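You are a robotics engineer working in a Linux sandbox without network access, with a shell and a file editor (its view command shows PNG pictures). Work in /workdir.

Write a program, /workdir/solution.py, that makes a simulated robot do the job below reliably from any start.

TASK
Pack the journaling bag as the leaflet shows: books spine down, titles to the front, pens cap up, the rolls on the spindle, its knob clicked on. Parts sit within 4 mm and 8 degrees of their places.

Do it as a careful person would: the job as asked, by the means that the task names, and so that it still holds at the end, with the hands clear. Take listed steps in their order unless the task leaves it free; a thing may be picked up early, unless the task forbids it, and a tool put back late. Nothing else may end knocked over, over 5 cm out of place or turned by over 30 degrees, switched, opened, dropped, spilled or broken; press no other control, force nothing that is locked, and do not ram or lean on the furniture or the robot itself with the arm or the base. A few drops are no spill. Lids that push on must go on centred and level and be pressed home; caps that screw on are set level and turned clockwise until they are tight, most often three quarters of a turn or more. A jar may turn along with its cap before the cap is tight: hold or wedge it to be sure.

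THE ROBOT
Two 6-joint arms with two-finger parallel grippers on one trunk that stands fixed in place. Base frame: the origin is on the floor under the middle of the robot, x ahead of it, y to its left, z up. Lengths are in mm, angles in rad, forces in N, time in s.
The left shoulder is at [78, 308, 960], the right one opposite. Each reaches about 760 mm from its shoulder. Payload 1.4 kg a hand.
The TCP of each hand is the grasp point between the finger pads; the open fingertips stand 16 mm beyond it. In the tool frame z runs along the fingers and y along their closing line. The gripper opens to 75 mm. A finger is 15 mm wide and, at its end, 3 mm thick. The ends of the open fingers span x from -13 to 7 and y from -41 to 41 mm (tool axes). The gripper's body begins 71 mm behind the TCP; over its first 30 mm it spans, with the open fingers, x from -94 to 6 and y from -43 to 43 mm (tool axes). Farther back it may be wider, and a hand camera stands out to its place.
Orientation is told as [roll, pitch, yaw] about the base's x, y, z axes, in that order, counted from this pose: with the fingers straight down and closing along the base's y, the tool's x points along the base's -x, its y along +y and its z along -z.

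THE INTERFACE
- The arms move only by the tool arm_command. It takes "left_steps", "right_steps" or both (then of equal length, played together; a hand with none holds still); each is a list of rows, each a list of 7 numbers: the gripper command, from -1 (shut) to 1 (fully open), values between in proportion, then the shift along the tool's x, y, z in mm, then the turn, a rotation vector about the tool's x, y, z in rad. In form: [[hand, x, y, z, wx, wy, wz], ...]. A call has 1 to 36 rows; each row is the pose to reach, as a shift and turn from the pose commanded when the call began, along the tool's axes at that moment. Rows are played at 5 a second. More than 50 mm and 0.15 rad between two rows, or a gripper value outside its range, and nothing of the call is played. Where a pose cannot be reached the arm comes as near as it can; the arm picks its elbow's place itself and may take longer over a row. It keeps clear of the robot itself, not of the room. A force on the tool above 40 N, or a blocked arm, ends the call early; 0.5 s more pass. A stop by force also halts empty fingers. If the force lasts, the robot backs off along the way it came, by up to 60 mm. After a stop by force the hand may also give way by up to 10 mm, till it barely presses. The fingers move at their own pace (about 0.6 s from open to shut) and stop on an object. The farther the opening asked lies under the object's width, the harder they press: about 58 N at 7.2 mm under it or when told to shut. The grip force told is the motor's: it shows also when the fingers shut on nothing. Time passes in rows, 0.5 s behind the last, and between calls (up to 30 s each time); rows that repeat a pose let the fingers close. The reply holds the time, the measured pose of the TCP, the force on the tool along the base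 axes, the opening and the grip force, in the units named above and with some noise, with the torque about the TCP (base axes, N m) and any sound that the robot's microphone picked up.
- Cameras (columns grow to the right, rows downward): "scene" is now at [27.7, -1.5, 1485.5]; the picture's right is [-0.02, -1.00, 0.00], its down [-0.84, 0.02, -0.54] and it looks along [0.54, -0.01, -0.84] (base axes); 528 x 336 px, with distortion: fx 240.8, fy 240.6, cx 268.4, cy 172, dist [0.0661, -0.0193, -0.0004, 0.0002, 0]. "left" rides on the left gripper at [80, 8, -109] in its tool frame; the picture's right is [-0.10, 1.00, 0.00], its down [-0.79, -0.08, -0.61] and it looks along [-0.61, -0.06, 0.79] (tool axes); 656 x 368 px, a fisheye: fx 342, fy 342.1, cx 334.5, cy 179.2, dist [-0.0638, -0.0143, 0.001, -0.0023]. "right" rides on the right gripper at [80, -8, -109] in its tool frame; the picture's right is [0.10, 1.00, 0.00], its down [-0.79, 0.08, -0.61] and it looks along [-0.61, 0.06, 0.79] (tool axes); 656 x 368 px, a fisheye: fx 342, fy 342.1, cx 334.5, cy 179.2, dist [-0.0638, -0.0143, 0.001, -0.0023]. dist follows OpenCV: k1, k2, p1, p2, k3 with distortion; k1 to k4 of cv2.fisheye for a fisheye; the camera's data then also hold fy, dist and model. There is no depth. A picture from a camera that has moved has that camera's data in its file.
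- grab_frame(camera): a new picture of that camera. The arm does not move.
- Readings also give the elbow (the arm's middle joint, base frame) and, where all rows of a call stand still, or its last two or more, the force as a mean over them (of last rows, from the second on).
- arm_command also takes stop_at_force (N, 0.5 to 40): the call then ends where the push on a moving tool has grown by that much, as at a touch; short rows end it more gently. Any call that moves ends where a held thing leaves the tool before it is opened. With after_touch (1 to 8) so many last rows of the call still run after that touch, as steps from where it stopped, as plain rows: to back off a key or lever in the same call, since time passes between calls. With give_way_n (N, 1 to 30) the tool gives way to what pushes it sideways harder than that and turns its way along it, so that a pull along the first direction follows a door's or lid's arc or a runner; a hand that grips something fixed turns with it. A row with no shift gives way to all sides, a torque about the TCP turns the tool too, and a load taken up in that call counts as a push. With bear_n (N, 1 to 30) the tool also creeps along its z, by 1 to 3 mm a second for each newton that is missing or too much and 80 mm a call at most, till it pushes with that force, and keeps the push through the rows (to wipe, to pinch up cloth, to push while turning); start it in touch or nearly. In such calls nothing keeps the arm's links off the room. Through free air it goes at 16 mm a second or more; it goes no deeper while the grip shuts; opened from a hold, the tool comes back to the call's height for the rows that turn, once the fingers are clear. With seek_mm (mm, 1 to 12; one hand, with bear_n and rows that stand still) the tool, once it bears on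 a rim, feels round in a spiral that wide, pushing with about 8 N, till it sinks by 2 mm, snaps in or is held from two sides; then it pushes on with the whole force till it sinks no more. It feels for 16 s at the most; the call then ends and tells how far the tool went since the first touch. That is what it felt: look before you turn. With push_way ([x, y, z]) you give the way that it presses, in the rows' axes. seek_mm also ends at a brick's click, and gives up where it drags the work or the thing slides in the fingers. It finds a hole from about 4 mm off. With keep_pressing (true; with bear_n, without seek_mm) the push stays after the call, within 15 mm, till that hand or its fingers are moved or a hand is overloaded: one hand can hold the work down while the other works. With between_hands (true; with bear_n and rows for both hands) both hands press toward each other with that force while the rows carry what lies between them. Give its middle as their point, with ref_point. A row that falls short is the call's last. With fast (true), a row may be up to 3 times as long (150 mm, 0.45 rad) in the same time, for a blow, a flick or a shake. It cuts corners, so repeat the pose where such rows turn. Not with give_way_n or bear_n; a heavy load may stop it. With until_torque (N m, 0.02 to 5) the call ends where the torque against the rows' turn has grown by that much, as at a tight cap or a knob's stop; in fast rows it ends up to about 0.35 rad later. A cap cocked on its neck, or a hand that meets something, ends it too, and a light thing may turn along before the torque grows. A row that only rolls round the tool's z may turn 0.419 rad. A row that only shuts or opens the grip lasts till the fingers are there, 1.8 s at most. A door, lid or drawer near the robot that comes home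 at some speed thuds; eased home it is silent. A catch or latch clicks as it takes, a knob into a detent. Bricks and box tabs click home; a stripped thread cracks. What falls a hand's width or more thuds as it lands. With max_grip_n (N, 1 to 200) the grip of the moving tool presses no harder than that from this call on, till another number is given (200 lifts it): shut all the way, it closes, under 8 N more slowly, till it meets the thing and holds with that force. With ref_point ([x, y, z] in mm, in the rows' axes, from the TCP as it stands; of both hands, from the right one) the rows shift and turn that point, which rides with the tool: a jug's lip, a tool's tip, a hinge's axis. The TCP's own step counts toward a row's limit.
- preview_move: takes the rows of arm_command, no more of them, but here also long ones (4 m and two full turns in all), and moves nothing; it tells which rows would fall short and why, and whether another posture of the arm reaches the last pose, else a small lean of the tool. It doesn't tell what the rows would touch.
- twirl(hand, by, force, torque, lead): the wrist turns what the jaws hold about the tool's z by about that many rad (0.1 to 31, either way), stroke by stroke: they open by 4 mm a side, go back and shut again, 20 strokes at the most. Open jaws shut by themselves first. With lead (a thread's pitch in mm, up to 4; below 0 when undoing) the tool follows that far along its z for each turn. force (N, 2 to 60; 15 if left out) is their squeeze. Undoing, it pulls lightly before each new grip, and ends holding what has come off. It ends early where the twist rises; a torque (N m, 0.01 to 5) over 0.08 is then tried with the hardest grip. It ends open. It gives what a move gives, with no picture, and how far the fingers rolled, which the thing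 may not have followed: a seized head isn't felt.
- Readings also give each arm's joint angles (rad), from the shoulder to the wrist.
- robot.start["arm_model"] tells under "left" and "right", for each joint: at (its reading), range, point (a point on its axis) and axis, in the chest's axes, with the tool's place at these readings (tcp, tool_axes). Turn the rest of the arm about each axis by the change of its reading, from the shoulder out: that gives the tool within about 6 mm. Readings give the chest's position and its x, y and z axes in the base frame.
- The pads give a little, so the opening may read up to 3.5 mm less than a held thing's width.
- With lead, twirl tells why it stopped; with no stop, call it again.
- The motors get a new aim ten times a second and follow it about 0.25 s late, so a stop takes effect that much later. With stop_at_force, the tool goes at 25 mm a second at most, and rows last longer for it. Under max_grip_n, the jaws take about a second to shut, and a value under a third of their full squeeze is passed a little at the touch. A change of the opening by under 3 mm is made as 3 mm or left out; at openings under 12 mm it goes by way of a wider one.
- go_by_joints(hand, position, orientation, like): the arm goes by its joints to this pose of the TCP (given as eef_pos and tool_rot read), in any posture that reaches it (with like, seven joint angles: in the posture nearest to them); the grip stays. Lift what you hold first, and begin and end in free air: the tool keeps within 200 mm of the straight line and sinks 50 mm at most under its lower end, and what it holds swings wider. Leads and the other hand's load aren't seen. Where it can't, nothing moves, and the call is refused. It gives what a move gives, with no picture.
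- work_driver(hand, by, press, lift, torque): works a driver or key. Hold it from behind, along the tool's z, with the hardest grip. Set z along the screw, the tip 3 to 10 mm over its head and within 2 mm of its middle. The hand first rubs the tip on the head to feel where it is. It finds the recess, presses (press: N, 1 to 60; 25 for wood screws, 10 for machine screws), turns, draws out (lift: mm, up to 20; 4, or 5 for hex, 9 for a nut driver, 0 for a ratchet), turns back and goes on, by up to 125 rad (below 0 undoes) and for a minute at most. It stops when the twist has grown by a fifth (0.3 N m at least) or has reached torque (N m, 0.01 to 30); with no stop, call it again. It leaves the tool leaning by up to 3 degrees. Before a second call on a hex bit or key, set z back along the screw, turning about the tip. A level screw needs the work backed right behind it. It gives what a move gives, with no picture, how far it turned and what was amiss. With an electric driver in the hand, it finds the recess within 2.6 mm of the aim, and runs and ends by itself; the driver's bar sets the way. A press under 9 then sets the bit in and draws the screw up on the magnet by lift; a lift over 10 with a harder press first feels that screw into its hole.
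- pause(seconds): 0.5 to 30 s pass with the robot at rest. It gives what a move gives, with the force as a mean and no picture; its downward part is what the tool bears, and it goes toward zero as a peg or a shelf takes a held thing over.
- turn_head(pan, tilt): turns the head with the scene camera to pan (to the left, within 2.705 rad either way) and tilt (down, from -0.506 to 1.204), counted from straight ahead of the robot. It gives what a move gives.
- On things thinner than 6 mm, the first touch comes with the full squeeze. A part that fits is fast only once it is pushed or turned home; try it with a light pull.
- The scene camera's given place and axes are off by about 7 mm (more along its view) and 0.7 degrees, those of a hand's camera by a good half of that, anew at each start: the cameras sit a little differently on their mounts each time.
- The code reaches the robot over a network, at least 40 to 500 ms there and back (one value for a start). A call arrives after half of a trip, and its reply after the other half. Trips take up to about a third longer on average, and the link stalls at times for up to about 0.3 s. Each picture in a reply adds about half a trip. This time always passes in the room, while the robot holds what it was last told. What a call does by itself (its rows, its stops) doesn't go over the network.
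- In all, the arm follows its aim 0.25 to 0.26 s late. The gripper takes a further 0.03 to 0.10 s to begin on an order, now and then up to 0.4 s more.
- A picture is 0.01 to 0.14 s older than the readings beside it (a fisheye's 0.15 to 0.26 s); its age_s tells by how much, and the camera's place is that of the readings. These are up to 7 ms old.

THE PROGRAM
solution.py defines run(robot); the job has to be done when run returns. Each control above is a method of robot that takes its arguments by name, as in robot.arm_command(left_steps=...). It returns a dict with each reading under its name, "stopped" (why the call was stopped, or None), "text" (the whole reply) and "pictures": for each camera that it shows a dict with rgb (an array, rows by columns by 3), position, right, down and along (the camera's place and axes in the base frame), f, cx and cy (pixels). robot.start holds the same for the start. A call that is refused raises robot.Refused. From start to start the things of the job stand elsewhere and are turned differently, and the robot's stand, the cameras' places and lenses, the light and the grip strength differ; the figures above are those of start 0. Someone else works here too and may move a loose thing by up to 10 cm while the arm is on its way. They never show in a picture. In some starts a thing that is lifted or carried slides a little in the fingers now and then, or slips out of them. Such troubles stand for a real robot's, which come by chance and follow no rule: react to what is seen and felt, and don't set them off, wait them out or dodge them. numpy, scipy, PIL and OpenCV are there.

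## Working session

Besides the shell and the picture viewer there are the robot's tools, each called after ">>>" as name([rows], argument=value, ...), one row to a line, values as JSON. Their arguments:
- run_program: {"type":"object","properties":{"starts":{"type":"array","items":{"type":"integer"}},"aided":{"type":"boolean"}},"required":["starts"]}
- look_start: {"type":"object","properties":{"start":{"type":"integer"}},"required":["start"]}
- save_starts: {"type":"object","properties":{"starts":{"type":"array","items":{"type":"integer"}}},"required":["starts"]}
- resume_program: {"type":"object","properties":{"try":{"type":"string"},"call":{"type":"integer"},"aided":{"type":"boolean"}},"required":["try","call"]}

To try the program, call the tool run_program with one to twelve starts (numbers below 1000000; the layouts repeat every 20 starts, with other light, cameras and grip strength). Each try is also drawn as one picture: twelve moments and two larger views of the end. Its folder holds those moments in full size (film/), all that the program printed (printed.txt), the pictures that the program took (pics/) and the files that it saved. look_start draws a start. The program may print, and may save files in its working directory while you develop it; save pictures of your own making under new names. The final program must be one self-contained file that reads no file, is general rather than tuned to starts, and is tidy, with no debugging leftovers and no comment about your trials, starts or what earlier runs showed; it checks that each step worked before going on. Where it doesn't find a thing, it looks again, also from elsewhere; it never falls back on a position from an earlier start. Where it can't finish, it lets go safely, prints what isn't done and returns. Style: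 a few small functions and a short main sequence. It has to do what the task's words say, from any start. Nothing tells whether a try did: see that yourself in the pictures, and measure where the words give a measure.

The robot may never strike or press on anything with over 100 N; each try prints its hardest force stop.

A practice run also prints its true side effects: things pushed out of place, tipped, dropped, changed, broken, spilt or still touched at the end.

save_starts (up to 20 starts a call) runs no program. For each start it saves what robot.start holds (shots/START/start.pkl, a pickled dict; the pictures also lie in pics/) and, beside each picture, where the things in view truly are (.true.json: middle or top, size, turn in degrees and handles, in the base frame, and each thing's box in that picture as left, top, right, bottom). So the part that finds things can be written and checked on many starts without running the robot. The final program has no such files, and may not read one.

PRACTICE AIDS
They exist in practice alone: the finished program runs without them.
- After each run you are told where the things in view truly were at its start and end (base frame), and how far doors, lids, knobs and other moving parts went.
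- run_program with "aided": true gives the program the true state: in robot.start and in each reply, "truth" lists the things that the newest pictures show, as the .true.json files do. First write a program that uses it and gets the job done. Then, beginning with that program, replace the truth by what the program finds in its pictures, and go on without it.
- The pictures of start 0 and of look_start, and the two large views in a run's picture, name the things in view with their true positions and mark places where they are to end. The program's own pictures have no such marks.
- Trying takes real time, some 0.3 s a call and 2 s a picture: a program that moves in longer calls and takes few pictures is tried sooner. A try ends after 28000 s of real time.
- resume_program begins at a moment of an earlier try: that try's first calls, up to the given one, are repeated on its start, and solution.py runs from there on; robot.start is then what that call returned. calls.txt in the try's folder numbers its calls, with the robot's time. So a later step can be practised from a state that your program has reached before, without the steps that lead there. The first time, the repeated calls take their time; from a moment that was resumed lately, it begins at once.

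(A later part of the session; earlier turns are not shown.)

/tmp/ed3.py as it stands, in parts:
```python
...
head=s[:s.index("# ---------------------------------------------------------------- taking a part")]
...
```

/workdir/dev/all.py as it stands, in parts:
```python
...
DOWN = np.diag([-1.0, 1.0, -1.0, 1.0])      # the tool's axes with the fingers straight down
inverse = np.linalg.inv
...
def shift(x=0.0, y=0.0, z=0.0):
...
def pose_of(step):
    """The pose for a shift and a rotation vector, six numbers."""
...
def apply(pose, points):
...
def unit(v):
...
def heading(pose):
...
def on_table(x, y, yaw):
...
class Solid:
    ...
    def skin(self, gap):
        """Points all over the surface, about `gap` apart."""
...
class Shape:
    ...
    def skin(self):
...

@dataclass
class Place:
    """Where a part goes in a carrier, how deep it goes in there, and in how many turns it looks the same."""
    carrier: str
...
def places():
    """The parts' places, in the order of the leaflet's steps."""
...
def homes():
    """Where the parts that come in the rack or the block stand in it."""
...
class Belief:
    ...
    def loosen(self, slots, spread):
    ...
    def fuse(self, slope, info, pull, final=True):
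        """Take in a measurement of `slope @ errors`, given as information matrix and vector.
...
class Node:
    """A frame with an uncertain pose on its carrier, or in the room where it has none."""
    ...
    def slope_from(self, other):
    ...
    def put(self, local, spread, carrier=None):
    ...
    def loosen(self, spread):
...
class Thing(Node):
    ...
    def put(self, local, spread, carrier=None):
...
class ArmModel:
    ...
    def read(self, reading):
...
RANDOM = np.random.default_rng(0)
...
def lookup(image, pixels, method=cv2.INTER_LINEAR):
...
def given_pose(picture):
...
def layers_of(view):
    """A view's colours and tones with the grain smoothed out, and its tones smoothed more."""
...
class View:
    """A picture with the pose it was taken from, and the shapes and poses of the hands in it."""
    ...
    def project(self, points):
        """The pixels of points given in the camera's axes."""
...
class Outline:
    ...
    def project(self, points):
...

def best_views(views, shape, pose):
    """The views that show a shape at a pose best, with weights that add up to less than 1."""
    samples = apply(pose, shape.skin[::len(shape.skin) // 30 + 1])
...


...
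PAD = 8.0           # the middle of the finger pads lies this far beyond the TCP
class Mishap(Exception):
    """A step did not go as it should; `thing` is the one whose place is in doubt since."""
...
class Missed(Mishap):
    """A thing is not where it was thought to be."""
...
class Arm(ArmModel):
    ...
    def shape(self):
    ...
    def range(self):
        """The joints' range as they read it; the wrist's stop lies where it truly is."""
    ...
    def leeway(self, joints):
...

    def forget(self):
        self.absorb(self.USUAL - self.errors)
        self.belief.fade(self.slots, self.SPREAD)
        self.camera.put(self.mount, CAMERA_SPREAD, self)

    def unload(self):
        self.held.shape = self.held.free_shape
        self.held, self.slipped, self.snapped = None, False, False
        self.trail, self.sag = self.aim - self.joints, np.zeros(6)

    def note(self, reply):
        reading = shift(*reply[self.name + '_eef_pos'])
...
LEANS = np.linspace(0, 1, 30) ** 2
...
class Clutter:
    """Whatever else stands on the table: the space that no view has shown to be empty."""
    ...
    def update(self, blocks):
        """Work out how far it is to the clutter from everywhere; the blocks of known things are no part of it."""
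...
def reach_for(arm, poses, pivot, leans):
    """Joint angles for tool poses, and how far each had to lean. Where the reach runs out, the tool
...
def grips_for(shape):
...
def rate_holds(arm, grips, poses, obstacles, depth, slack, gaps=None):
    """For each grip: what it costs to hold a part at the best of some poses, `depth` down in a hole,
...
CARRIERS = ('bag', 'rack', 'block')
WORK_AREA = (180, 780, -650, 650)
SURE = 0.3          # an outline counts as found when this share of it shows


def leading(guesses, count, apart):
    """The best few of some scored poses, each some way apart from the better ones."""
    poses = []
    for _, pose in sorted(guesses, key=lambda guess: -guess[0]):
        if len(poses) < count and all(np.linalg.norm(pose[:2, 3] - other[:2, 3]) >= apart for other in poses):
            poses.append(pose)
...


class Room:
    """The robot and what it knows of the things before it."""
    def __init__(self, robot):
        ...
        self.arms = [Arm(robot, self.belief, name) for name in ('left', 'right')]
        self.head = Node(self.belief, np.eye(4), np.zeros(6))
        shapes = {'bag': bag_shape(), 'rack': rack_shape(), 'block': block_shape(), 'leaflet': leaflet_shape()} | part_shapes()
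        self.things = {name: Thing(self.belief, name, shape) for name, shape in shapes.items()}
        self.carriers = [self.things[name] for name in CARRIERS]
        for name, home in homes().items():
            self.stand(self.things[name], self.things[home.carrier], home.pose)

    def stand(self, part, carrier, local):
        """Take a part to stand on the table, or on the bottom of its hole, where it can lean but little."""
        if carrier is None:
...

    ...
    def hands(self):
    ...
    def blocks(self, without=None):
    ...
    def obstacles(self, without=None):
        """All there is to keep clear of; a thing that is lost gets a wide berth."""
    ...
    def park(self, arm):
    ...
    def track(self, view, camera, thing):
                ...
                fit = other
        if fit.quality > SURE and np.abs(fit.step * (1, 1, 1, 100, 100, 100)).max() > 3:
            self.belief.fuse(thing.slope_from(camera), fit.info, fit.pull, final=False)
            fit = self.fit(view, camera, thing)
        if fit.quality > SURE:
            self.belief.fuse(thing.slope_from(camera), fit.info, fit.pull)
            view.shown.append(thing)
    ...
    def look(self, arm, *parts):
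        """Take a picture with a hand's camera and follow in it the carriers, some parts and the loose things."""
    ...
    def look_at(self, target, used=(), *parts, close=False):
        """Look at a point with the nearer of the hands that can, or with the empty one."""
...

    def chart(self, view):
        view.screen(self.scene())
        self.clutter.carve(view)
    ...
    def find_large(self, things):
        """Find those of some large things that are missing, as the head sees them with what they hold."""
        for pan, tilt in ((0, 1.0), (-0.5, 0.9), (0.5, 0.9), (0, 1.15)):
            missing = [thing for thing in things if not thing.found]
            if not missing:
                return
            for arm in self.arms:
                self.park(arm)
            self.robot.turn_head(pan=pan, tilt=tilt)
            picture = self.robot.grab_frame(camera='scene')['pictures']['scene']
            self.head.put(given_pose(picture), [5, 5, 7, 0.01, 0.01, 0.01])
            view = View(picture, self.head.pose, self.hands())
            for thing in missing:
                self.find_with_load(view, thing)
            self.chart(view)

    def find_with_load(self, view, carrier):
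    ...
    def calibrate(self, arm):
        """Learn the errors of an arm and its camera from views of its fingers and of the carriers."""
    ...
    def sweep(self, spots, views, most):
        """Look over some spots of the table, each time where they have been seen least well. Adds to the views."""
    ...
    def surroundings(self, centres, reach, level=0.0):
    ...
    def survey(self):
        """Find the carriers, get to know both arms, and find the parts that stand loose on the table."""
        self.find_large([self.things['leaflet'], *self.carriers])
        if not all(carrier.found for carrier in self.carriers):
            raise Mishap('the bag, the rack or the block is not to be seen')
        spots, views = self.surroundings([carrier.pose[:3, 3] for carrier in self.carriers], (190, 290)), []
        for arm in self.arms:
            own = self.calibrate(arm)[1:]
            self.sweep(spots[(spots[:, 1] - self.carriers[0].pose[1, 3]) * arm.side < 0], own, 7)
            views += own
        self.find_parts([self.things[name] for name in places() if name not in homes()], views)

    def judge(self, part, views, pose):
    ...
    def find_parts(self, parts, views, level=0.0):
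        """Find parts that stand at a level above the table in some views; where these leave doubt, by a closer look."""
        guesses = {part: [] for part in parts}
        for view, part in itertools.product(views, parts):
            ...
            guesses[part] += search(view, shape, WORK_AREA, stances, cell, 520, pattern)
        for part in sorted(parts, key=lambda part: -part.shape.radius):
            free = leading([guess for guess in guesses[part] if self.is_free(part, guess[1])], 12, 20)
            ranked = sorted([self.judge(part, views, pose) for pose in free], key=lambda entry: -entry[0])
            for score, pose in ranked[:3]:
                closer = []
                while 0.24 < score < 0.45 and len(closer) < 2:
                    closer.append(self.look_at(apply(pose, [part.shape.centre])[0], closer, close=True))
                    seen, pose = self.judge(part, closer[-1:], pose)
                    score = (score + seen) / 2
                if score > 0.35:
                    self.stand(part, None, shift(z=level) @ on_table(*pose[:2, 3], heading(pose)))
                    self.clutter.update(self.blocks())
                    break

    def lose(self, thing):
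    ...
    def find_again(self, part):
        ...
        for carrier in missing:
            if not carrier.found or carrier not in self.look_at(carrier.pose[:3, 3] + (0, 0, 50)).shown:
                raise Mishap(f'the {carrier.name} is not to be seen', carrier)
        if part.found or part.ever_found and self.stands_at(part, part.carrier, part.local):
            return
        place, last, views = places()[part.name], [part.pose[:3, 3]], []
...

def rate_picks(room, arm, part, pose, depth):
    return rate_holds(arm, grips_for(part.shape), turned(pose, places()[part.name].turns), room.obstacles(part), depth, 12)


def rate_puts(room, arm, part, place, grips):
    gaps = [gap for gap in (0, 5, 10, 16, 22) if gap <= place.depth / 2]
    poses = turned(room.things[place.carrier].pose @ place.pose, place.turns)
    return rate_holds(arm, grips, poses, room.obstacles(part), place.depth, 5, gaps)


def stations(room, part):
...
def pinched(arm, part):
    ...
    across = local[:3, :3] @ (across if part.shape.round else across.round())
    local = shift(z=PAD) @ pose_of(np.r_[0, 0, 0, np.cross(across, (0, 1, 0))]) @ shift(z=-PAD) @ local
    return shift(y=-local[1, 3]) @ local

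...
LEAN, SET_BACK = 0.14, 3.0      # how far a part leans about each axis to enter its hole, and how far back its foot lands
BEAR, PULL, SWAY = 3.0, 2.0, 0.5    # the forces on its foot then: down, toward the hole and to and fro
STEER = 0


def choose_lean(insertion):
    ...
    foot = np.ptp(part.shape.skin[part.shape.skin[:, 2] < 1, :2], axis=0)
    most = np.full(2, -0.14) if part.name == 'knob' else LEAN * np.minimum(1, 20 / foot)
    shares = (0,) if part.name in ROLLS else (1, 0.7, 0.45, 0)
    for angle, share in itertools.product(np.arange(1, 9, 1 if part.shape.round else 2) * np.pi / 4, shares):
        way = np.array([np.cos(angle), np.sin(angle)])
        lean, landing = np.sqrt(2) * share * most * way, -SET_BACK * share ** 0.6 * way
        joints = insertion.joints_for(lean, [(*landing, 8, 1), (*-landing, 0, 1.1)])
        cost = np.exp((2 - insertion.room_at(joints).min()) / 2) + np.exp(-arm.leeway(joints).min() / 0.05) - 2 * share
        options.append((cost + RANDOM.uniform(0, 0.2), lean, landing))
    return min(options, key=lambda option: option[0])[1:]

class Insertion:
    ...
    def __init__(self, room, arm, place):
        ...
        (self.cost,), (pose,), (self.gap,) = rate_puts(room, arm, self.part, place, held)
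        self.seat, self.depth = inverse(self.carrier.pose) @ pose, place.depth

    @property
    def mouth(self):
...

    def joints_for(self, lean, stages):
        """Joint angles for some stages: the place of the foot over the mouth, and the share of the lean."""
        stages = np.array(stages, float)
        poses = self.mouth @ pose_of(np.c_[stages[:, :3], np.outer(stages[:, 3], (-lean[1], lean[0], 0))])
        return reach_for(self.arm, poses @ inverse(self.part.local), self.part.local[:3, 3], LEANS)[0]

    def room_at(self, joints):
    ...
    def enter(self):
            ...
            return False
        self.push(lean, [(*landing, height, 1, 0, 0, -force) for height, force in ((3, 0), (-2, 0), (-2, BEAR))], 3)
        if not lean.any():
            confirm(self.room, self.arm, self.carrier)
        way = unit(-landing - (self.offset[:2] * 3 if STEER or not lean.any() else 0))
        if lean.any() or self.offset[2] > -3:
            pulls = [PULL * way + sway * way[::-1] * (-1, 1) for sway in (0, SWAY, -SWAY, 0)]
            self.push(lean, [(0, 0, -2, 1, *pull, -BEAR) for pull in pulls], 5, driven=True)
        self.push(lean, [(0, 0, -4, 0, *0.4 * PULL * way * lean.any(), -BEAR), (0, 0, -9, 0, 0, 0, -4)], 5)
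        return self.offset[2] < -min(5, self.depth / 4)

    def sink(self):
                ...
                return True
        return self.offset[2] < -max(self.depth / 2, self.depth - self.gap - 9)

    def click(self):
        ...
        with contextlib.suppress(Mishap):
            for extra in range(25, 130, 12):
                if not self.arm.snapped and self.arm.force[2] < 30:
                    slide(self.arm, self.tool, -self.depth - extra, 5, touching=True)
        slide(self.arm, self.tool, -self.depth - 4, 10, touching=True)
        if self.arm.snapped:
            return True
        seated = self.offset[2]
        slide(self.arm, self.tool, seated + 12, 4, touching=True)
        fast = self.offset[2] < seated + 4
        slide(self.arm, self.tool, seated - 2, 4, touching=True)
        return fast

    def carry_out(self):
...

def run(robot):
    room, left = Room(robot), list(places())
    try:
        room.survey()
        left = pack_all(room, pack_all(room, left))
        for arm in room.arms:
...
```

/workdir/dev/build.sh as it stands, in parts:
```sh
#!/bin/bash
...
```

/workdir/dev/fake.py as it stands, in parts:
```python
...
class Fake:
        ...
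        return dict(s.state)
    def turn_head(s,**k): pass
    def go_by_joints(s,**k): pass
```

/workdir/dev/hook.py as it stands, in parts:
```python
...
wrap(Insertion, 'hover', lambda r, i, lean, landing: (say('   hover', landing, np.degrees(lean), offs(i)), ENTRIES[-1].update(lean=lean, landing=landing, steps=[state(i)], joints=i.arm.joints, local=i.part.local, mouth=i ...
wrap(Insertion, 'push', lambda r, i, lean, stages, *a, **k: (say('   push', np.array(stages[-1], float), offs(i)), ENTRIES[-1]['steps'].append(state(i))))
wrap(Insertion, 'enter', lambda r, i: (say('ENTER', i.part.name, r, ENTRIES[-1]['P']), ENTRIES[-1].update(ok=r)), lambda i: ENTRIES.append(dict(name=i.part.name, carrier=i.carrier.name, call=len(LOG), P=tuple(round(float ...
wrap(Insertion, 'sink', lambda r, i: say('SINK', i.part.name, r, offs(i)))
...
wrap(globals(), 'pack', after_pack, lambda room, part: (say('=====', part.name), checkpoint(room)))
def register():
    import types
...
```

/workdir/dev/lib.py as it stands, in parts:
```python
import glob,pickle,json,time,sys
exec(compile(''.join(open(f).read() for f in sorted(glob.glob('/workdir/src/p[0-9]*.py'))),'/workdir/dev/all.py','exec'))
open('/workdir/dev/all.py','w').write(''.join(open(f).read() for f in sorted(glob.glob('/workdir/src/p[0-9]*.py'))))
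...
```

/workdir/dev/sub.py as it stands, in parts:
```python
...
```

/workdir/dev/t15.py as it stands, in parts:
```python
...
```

```bash
cd /workdir; cp -r src /tmp/src_021b; cat > /tmp/ed1.py <<'EOF'
import sys; sys.path.insert(0,'/workdir/dev')
from sub import sub
# ---- p8
sub('p8','''SURE = 0.3          # an outline counts as found when this share of it shows
''','''GLANCES = ((0, 1.0), (-0.5, 0.9), (0.5, 0.9), (0, 1.15))        # the head's pan and tilt
HEAD_SPREAD = np.array([5, 5, 7, 0.01, 0.01, 0.01])
SURE = 0.3          # an outline counts as found when this share of it shows
''')
sub('p8','''        self.head = Node(self.belief, np.eye(4), np.zeros(6))
''','''        self.neck = Node(self.belief, np.eye(4), np.zeros(6))
        self.head = Node(self.belief, np.eye(4), HEAD_SPREAD, self.neck)
''')
sub('p8','''        self.carriers = [self.things[name] for name in CARRIERS]
''','''        self.carriers = [self.things[name] for name in CARRIERS]
        self.large = [self.things['leaflet'], *self.carriers]
''')
sub('p8','''    def stand(self, part, carrier, local):
''','''    def forget(self):
        """Give up all that has been learnt from the pictures."""
        self.clutter = Clutter()
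        self.head.put(np.eye(4), HEAD_SPREAD, self.neck)
        for arm in self.arms:
            arm.forget()
        for thing in self.large:
            self.lose(thing)

    def stand(self, part, carrier, local):
''')
sub('p8','''        if fit.quality > SURE and np.abs(fit.step * (1, 1, 1, 100, 100, 100)).max() > 3:
            self.belief.fuse(thing.slope_from(camera), fit.info, fit.pull, final=False)
            fit = self.fit(view, camera, thing)
        if fit.quality > SURE:
''','''        as_expected = np.abs(fit.step * (1, 1, 1, 100, 100, 100)).max() < 3
        if fit.quality > SURE and not as_expected:
            self.belief.fuse(thing.slope_from(camera), fit.info, fit.pull, final=False)
            fit = self.fit(view, camera, thing)
        if fit.quality > SURE * (0.8 if as_expected and thing.name in (*CARRIERS, 'knob') else 1):
''')
sub('p8','''    def chart(self, view):
''','''    def glance(self, pan, tilt):
        """Take a picture with the head's camera, with both arms out of the way."""
        for arm in self.arms:
            self.park(arm)
        self.robot.turn_head(pan=pan, tilt=tilt)
        picture = self.robot.grab_frame(camera='scene')['pictures']['scene']
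        self.neck.put(given_pose(picture), HEAD_SPREAD / 4)
        return View(picture, self.head.pose, self.hands())

    def chart(self, view):
''')
sub('p8','''        """Find those of some large things that are missing, as the head sees them with what they hold."""
        for pan, tilt in ((0, 1.0), (-0.5, 0.9), (0.5, 0.9), (0, 1.15)):
            missing = [thing for thing in things if not thing.found]
            if not missing:
                return
            for arm in self.arms:
                self.park(arm)
            self.robot.turn_head(pan=pan, tilt=tilt)
            picture = self.robot.grab_frame(camera='scene')['pictures']['scene']
            self.head.put(given_pose(picture), [5, 5, 7, 0.01, 0.01, 0.01])
            view = View(picture, self.head.pose, self.hands())
            for thing in missing:
                self.find_with_load(view, thing)
            self.chart(view)
''','''        """Find those of some large things that are missing, as the head sees them with what they hold. Returns the views."""
        views = []
        for glance in GLANCES:
            missing = [thing for thing in things if not thing.found]
            if missing:
                views.append(self.glance(*glance))
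                for thing in missing:
                    self.find_with_load(views[-1], thing)
                self.chart(views[-1])
        return views
''')
sub('p8','''        """Find the carriers, get to know both arms, and find the parts that stand loose on the table."""
        self.find_large([self.things['leaflet'], *self.carriers])
        if not all(carrier.found for carrier in self.carriers):
            raise Mishap('the bag, the rack or the block is not to be seen')
        spots, views = self.surroundings([carrier.pose[:3, 3] for carrier in self.carriers], (190, 290)), []
        for arm in self.arms:
            own = self.calibrate(arm)[1:]
            self.sweep(spots[(spots[:, 1] - self.carriers[0].pose[1, 3]) * arm.side < 0], own, 7)
            views += own
        self.find_parts([self.things[name] for name in places() if name not in homes()], views)
''','''        """Find the carriers and get to know both arms while looking over the table. Returns the hands' views."""
        self.forget()
        before, views = self.find_large(self.large)[0], []
        if not all(carrier.found for carrier in self.carriers):
            raise Mishap('the bag, the rack or the block is not to be seen')
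        spots = self.surroundings([carrier.pose[:3, 3] for carrier in self.carriers], (190, 290))
        for arm in self.arms:
            own = self.calibrate(arm)[1:]
            self.sweep(spots[(spots[:, 1] - self.carriers[0].pose[1, 3]) * arm.side < 0], own, 7)
            views += own
        after = self.glance(*GLANCES[0])
        for carrier in self.carriers:
            if sameness(before, after, apply(carrier.pose, carrier.shape.skin[::20])) < 0.9:
                raise Missed(carrier)
        return views
''')
sub('p8','''        for part in sorted(parts, key=lambda part: -part.shape.radius):
            free = leading([guess for guess in guesses[part] if self.is_free(part, guess[1])], 12, 20)
            ranked = sorted([self.judge(part, views, pose) for pose in free], key=lambda entry: -entry[0])
            for score, pose in ranked[:3]:
                closer = []
                while 0.24 < score < 0.45 and len(closer) < 2:
                    closer.append(self.look_at(apply(pose, [part.shape.centre])[0], closer, close=True))
                    seen, pose = self.judge(part, closer[-1:], pose)
                    score = (score + seen) / 2
                if score > 0.35:
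                    self.stand(part, None, shift(z=level) @ on_table(*pose[:2, 3], heading(pose)))
                    self.clutter.update(self.blocks())
                    break
''','''        for radius in sorted({part.shape.radius for part in parts}, reverse=True):
            ranked = []
            for part in [part for part in parts if part.shape.radius == radius]:
                free = leading([guess for guess in guesses[part] if self.is_free(part, guess[1])], 12, 20)
                ranked += best_first([(*self.judge(part, views, pose), part) for pose in free])[:3]
            for score, pose, part in best_first(ranked):
                if not part.found and self.is_free(part, pose):
                    self.settle(part, score, pose, level)

    def settle(self, part, score, pose, level):
        """Take a part to stand where it has a good score; a middling one calls for closer looks."""
        views = []
        while 0.24 < score < 0.45 and len(views) < 2:
            views.append(self.look_at(apply(pose, [part.shape.centre])[0], views, close=True))
            seen, pose = self.judge(part, views[-1:], pose)
            score = (score + seen) / 2
        if score > 0.35:
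            self.stand(part, None, shift(z=level) @ on_table(*pose[:2, 3], heading(pose)))
            self.clutter.update(self.blocks())
''')
sub('p8','''        """Find parts that stand at a level above the table in some views; where these leave doubt, by a closer look."""
''','''        """Find parts that stand at a level above the table in some views: the large ones first, and of those alike the plainest."""
''')
sub('p8','''def leading(guesses, count, apart):
''','''def best_first(scored):
    return sorted(scored, key=lambda entry: -entry[0])


def leading(guesses, count, apart):
''')
sub('p8','''    for _, pose in sorted(guesses, key=lambda guess: -guess[0]):
''','''    for _, pose in best_first(guesses):
''')
sub('p8','''not in self.look_at(carrier.pose[:3, 3] + (0, 0, 50)).shown:
''','''not in self.look_at(carrier.pose[:3, 3] + (0, 0, 50)).shown:
                for arm in self.arms if carrier.found else ():
                    self.belief.loosen(arm.slots, 0.2 * arm.SPREAD)
''')
sub('p5','''def best_views(views, shape, pose):
''','''def sameness(first, second, points):
    """Up to 1: how much alike some points of the room look in two views."""
    tones = [lookup(layers_of(view)[2], view.project(apply(inverse(given_pose(view.picture)), points))) for view in (first, second)]
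    return np.corrcoef(*[(seen - seen.mean(0)).ravel() for seen in tones])[0, 1]


def best_views(views, shape, pose):
''')
# ---- p9
sub('p9','''def rate_picks(room, arm, part, pose, depth):
    return rate_holds(arm, grips_for(part.shape), turned(pose, places()[part.name].turns), room.obstacles(part), depth, 12)
''','''def rate_picks(room, arm, part, pose, depth):
    """Where a loose part is hard to get at, the fingers may come out of square: it turns with them as they shut."""
    grips, poses = grips_for(part.shape), turned(pose, places()[part.name].turns)
    costs, square, _ = rate_holds(arm, grips, poses, room.obstacles(part), depth, 12)
    if depth or part.shape.round or (costs + grips.costs).min() < 5:
        return costs, square
    poses = poses[:, None] @ shift(z=part.shape.high[2] - 12) @ ASKEW @ shift(z=12 - part.shape.high[2])
    others, askew, _ = rate_holds(arm, grips, poses.reshape(-1, 4, 4), room.obstacles(part), 0, 16)
    return np.minimum(costs, others + 3), np.where((costs <= others + 3)[:, None, None], square, askew)
''')
sub('p9','''@dataclass
class Plan:
''','''ASKEW = pose_of([(0, 0, 0, *tip, turn) for tip in ((0, 0), (0.15, 0), (-0.15, 0), (0, 0.15), (0, -0.15)) for turn in (0, 0.25, -0.25)])


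@dataclass
class Plan:
''')
sub('p9','''    local = shift(z=PAD) @ pose_of(np.r_[0, 0, 0, np.cross(across, (0, 1, 0))]) @ shift(z=-PAD) @ local
''','''    turn = unit(np.cross(across, (0, 1, 0))) * np.arccos(min(across[1], 1))
    local = shift(z=PAD) @ pose_of(np.r_[0, 0, 0, turn]) @ shift(z=-PAD) @ local
''')
sub('p9','''BEAR, PULL, SWAY = 3.0, 2.0, 0.5    # the forces on its foot then: down, toward the hole and to and fro
STEER = 0
''','''BEAR = 3.0                      # the force that its foot bears down with
# The pulls on the foot, toward the hole and across: for a part that leans, and for one that has no room to.
DRAW = np.array([(2.7, 0), (2.7, 1), (2.7, -1), (2.7, 0)])
CIRCLE = np.array([(1.8, 0), (1.8, 0.7), (1.8, -0.7), (0, -1.8), (-1.8, 0), (0, 1.8), (0.5, 0)])
''')
sub('p9','''    most = np.full(2, -0.14) if part.name == 'knob' else LEAN * np.minimum(1, 20 / foot)
''','''    most = np.full(2, -LEAN) if part.name == 'knob' else LEAN * np.minimum(1, 20 / foot)
''')
sub('p9','''        lean, landing = np.sqrt(2) * share * most * way, -SET_BACK * share ** 0.6 * way
        joints = insertion.joints_for(lean, [(*landing, 8, 1), (*-landing, 0, 1.1)])
        cost = np.exp((2 - insertion.room_at(joints).min()) / 2) + np.exp(-arm.leeway(joints).min() / 0.05) - 2 * share
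        options.append((cost + RANDOM.uniform(0, 0.2), lean, landing))
''','''        lean, landing = np.sqrt(2) * share * most * way, -SET_BACK * insertion.firmness * share ** 0.6 * way
        joints, forced = insertion.reach_for(lean, [(*landing, 8, 1), (*-0.3 * landing, 0, 1.1)])
        cost = np.exp((2 - insertion.room_at(joints).min()) / 2) + np.exp(-arm.leeway(joints).min() / 0.05) + 15 * forced.max()
        options.append((cost - 2 * share + RANDOM.uniform(0, 0.2), lean, landing))
''')
sub('p9','''        self.seat, self.depth = inverse(self.carrier.pose) @ pose, place.depth
''','''        self.seat, self.depth = inverse(self.carrier.pose) @ pose, place.depth
        self.firmness = 1.5 if self.part.name == 'knob' else 1
''')
sub('p9','''    def joints_for(self, lean, stages):
        """Joint angles for some stages: the place of the foot over the mouth, and the share of the lean."""
        stages = np.array(stages, float)
        poses = self.mouth @ pose_of(np.c_[stages[:, :3], np.outer(stages[:, 3], (-lean[1], lean[0], 0))])
        return reach_for(self.arm, poses @ inverse(self.part.local), self.part.local[:3, 3], LEANS)[0]
''','''    def reach_for(self, lean, stages):
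        """Reach for some stages: the place of the foot over the mouth, and the share of the lean."""
        stages = np.array(stages, float)
        poses = self.mouth @ pose_of(np.c_[stages[:, :3], np.outer(stages[:, 3], (-lean[1], lean[0], 0))])
        return reach_for(self.arm, poses @ inverse(self.part.local), self.part.local[:3, 3], LEANS)

    def joints_for(self, lean, stages):
        return self.reach_for(lean, stages)[0]
''')
sub('p9','''        self.push(lean, [(*landing, height, 1, 0, 0, -force) for height, force in ((3, 0), (-2, 0), (-2, BEAR))], 3)
        if not lean.any():
            confirm(self.room, self.arm, self.carrier)
        way = unit(-landing - (self.offset[:2] * 3 if STEER or not lean.any() else 0))
        if lean.any() or self.offset[2] > -3:
            pulls = [PULL * way + sway * way[::-1] * (-1, 1) for sway in (0, SWAY, -SWAY, 0)]
            self.push(lean, [(0, 0, -2, 1, *pull, -BEAR) for pull in pulls], 5, driven=True)
        self.push(lean, [(0, 0, -4, 0, *0.4 * PULL * way * lean.any(), -BEAR), (0, 0, -9, 0, 0, 0, -4)], 5)
        return self.offset[2] < -min(5, self.depth / 4)
''','''        bear = BEAR * self.firmness
        self.push(lean, [(*landing, height, 1, 0, 0, -force) for height, force in ((3, 0), (-2, 0), (-2, bear))], 3)
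        if not lean.any():
            confirm(self.room, self.arm, self.carrier)
        way, pulls = (unit(-landing), DRAW) if lean.any() else (unit(-self.offset[:2]), CIRCLE)
        pulls = self.firmness * pulls @ [way, way[::-1] * (-1, 1)]
        if lean.any() or self.offset[2] > -3:
            self.push(lean, [(0, 0, -2, 1, *pull, -bear) for pull in pulls], 5, driven=True)
        self.push(lean, [(0, 0, -4, 0, *0.4 * pulls[-1], -bear), (0, 0, -9, 0, 0, 0, -1 - bear)], 5)
        return self.offset[2] < -5
''')
sub('p9','''        return self.offset[2] < -max(self.depth / 2, self.depth - self.gap - 9)
''','''        return self.offset[2] + self.depth < min(self.gap + 9, max(self.depth / 2, 9))

    def press(self, force):
        self.push(self.UPRIGHT, [(0, 0, -self.depth, 0, 0, 0, -force)], 5)
''')
sub('p9','''            for extra in range(25, 130, 12):
                if not self.arm.snapped and self.arm.force[2] < 30:
                    slide(self.arm, self.tool, -self.depth - extra, 5, touching=True)
        slide(self.arm, self.tool, -self.depth - 4, 10, touching=True)
        if self.arm.snapped:
            return True
        seated = self.offset[2]
        slide(self.arm, self.tool, seated + 12, 4, touching=True)
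        fast = self.offset[2] < seated + 4
        slide(self.arm, self.tool, seated - 2, 4, touching=True)
        return fast
''','''            for force in (10, 15, 20, 26, 32):
                if not self.arm.snapped and np.linalg.norm(self.offset[:2]) < 6:
                    self.press(force)
        self.press(0.5)
        if self.arm.snapped:
            return True
        seated = self.offset[2]
        self.press(-4)
        fast = self.offset[2] < seated + 4
        self.press(0)
        return fast
''')
sub('p9','''def run(robot):
    room, left = Room(robot), list(places())
    try:
        room.survey()
''','''def find_all(room):
    """Find everything. What is learnt from a carrier that is moved meanwhile is wrong, so then it starts afresh."""
    for _ in range(4):
        try:
            views = room.survey()
        except Mishap as mishap:
            recover(room, mishap)
        else:
            return room.find_parts([room.things[name] for name in places() if name not in homes()], views)
    raise Mishap('the things can not be made out')


def run(robot):
    room, left = Room(robot), list(places())
    try:
        find_all(room)
''')
EOF
python /tmp/ed1.py
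python - <<'EOF'
import re
p='/workdir/dev/hook.py'; s=open(p).read()
s=s.replace("P=tuple(round(float(x), 2) for x in (LEAN, SET_BACK, BEAR, PULL, SWAY, STEER))","P=(LEAN, SET_BACK, BEAR, *DRAW[1])").replace("(say('ENTER', i.part.name, r, ENTRIES[-1]['P'])","(say('ENTER', i.part.name, r)")
s=s.replace("def register():","wrap(globals(), 'sameness', lambda r, *a: say(f'  sameness {r:.3f}'))\ndef register():")
s=s.replace("lambda r, i, lean, stages, *a, **k: (say('   push', np.array(stages[-1], float), offs(i)), ENTRIES[-1]['steps'].append(state(i)))","lambda r, i, lean, stages, *a, **k: (say('   push', np.array(stages[-1], float), offs(i)), ENTRIES[-1].setdefault('steps', []).append(state(i)))")
open(p,'w').write(s)
p='/workdir/dev/fake.py'; s=open(p).read()
s=s.replace("def turn_head(s,**k): pass","def turn_head(s,**k): return dict(s.state)").replace("def go_by_joints(s,**k): pass","""def go_by_joints(s,hand,position,orientation,**k):
        p=shift(*position); p[:3,:3]=Rotation.from_euler('xyz',orientation).as_matrix(); s.cmd[hand]=p@DOWN
        return dict(s.state)""")
open(p,'w').write(s)
p='/workdir/dev/e7.py'; s=open(p).read()
s=s.replace("room.survey()","find_all(room)"); open(p,'w').write(s)
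EOF
cat dev/lib.py | head -20; cat dev/all.py | head
```

```text
import glob,pickle,json,time,sys
exec(compile(''.join(open(f).read() for f in sorted(glob.glob('/workdir/src/p[0-9]*.py'))),'/workdir/dev/all.py','exec'))
open('/workdir/dev/all.py','w').write(''.join(open(f).read() for f in sorted(glob.glob('/workdir/src/p[0-9]*.py'))))
np.set_printoptions(suppress=True,linewidth=170,precision=2)
def truth(s):
    T=[]
    for f in glob.glob(f'/workdir/shots/{s}/pics/*.true.json'):
        L=json.load(open(f))['things']
        if len(L)>len(T): T=L
    return T
def overlay(view,outs,s=2,crop=None,gain=1):
    im=cv2.resize(np.clip(view.picture['rgb'][...,::-1]*float(gain),0,255).astype(np.uint8),None,fx=s,fy=s,interpolation=cv2.INTER_CUBIC)
    k=im.shape[1]/view.size[0]
    for o in outs:
        if len(o.pixels)==0: continue
        d,l=o.match(np.zeros(6),2.)
        for p,a,b in zip(o.pixels,d,l):
            c=(0,255,0) if b>.3 and abs(a)<.7 else (0,255,255) if b>.3 else (0,0,255)
            cv2.circle(im,tuple(((p+.5)*k-.5).round().astype(int)),0 if s<2 else 1,c,-1)
    if crop is not None:
"""Pack the journaling bag as its leaflet shows.

Every thing is a small model of convex solids. The models' outlines are fitted to the camera
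pictures, and one Kalman filter keeps the places of the things together with the errors of the
arms and cameras. Each part is looked at, gripped, measured in the hand, set into its place and
looked at again. Lengths are in mm, angles in rad; poses are 4 x 4 matrices.
"""
import contextlib
import functools
import itertools
```

```bash
cd /workdir/dev; export OMP_NUM_THREADS=1 OPENBLAS_NUM_THREADS=1; (timeout 550 python t16.py 0 1 2 3 4 5 6 7 8 9 > /tmp/t16a.txt 2>&1 &) ; timeout 550 python t16.py 10 11 12 13 14 15 16 17 18 19 > /tmp/t16b.txt 2>&1; sleep 20; cat /tmp/t16a.txt /tmp/t16b.txt
```

```text
0 tic:r1 poc:r4 ske:r6 tra:l6 tea:l9> tea:r4 cre:r2 bla:l8> bla:r3 kno:l5> kno:r1 era:r1 cor:r1 peg:r3 ink:r3 pas:r1 rul:r1 red:r1 ora:r1 gre:r1 blu:r1 pur:r1 29s
1 tic:l1 poc:l4 ske:l6 tra:l9 tea:l2 cre:l2 bla:l2 kno:l2 era:r2 cor:r10 peg:r1 ink:r9> ink:l3 pas:r1 rul:r1 red:r2 ora:r3 gre:r2 blu:r2 pur:r1 33s
2 tic:l1 poc:l3 ske:l3 tra:l3 tea:l2 cre:l2 bla:l2 kno:l1 era:r1 cor:r1 peg:r2 ink:r3 pas:r1 rul:r1 red:r1 ora:r1 gre:r1 blu:r1 pur:r1 22s
3 tic:l1 poc:l3 ske:l3 tra:l3 tea:l1 cre:l1 bla:l2 kno:l1 era:r1 cor:l1 peg:r4 ink:r2 pas:r1 rul:r1 red:r1 ora:r1 gre:r1 blu:r1 pur:r1 24s
4 tic:l1 poc:l3 ske:l4 tra:l3 tea:l2 cre:l2 black roll ??? kno:l2 era:r2 cor:r1 peg:r1 ink:r1 pas:r1 rul:r1 red:r1 ora:r2 gre:r2 blu:r2 pur:r1 20s
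5 tic:l1 poc:l3 ske:l3 tra:l3 tea:l2 cre:l2 bla:l2 kno:l1 era:r1 cor:r2 peg:r1 ink:r2 pas:r1 rul:r1 red:r1 ora:r1 gre:r1 blu:r1 pur:r1 23s
6 tic:l1 poc:l3 ske:l3 tra:l3 tea:l2 cre:l2 bla:l2 kno:l1 era:r1 cor:r1 peg:r1 ink:r2 pas:r1 rul:r1 red:r1 ora:r1 gre:r1 blu:r1 pur:r1 23s
7 tic:r2 poc:r4 ske:l6 tra:l5 tea:l10> tea:r4 cre:r2 bla:l9> bla:r4 kno:r3 era:r1 cor:r6 peg:r4 ink:r2 pas:r1 rul:r1 red:r1 ora:r1 gre:r1 blu:r2 pur:r1 28s
8 tic:r1 poc:r3 ske:r4 tra:r3 tea:l8> tea:r3 cre:r2 bla:l10> bla:r3 kno:l3 era:r1 cor:r1 peg:r1 ink:r1 pas:r1 rul:r1 red:r1 ora:r1 gre:r1 blu:r1 pur:r1 24s
9 tic:l1 poc:l3 ske:l3 tra:l3 tea:l2 cre:l1 bla:l1 kno:l1 era:l1 cor:l3 peg:r1 ink:r6 pas:r1 rul:r1 red:r2 ora:r2 gre:r1 blu:r2 pur:r1 20s
10 tic:r1 poc:r3 ske:r4 tra:r4 tea:l8> tea:r3 cre:l8> cre:r3 bla:l8> bla:r3 kno:l2 era:r1 cor:r2 peg:r1 ink:r3 pas:r1 rul:r1 red:r1 ora:r1 gre:r1 blu:r1 pur:r1 32s
11 tic:l1 poc:l3 ske:l3 tra:l3 tea:l2 cre:l2 bla:l2 kno:l1 era:r1 cor:r1 peg:r1 ink:r2 pas:r1 rul:r1 red:r1 ora:r1 gre:r1 blu:r1 pur:r1 23s
12 tic:l1 poc:l3 ske:l3 tra:l3 tea:l1 cre:l1 bla:l2 kno:l1 era:r2 cor:r2 peg:r1 ink:r7 pas:r1 rul:r1 red:r1 ora:r1 gre:r1 blu:r1 pur:r1 26s
13 tic:l1 poc:l3 ske:l5 tra:l3 tea:l2 cre:l2 bla:l2 kno:l2 era:r1 cor:r1 peg:r1 ink:r1 pas:r1 rul:r1 red:r1 ora:r1 gre:r1 blu:r1 pur:r1 21s
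14 tic:l1 poc:l3 ske:l4 tra:l4 tea:l2 cre:l2 bla:l2 kno:l2 era:r1 cor:r5 peg:r3 ink:r7 pas:r1 rul:r1 red:r1 ora:r1 gre:r1 blu:r1 pur:r1 25s
15 tic:l1 poc:l3 ske:l4 tra:l6 tea:l1 cre:l1 bla:l1 kno:l1 era:l2 cor:r3 peg:r4 ink:r4 pas:r1 rul:r1 red:l4 ora:r4 gre:r3 blu:r2 pur:r2 22s
16 tic:l1 poc:l3 ske:l3 tra:l3 tea:l1 cre:l1 bla:l1 kno:l1 era:r1 cor:r4 peg:r2 ink:r1 pas:r1 rul:r1 red:r1 ora:r1 gre:r1 blu:r1 pur:r1 23s
17 tic:l1 poc:l3 ske:l3 tra:l3 tea:l1 cre:l1 bla:l1 kno:l1 era:r2 cor:r2 peg:r1 ink:r2 pas:r1 rul:r1 red:r1 ora:r1 gre:r1 blu:r1 pur:r1 24s
18 tic:l1 poc:l4 ske:l5 tra:l6 tea:l2 cre:l2 bla:l2 knob ??? era:r1 cor:r2 peg:r1 ink:r1 pas:r1 rul:r1 red:r1 ora:r2 gre:r1 blu:r2 pur:r1 21s
19 tic:l1 poc:l3 ske:l4 tra:l3 tea:l2 cre:l1 bla:l2 kno:l1 era:r2 cor:l1 peg:r2 ink:r2 pas:r1 rul:r1 red:r1 ora:r2 gre:r1 blu:r1 pur:r1 23s
```

```bash
cd /workdir/dev; export OMP_NUM_THREADS=1 OPENBLAS_NUM_THREADS=1; timeout 400 python t15.py 3 2>&1 | tail -30
```

```text
ticket album True 13 138 2
pocket diary True 25 255 3
sketchbook True 37 368 5
travel journal True 49 483 7
teal roll True 62 615 8
cream roll True 74 745 9
black roll True 85 854 10
knob True 96 1015 11
eraser True 109 1174 12
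correction roller True 121 1288 13
peg stamp True 133 1411 17
ink pad True 145 1539 19
paste stick True 157 1678 22
ruler True 169 1799 23
red pen True 181 1945 26
orange pen True 194 2117 30
green pen True 206 2262 34
blue pen True 218 2444 37
purple pen True 230 2591 40
```

```bash
cd /workdir; cat > dev/e10.py <<'EOF'

T_START = time.time()
def overtime(*a):
    if time.time() - T_START > 5100: print('TIME CAP'); raise TimeoutError
wrap(globals(), 'recover', None, overtime)
wrap(Room, 'look_at', None, lambda *a, **k: overtime())
EOF
dev/build.sh e10.py; cp -r src /tmp/src_022; df -h /workdir | tail -1; du -sh runs
```

```text
/dev/vda        252G  6.4G   75G   8% /
4.0G	runs
```

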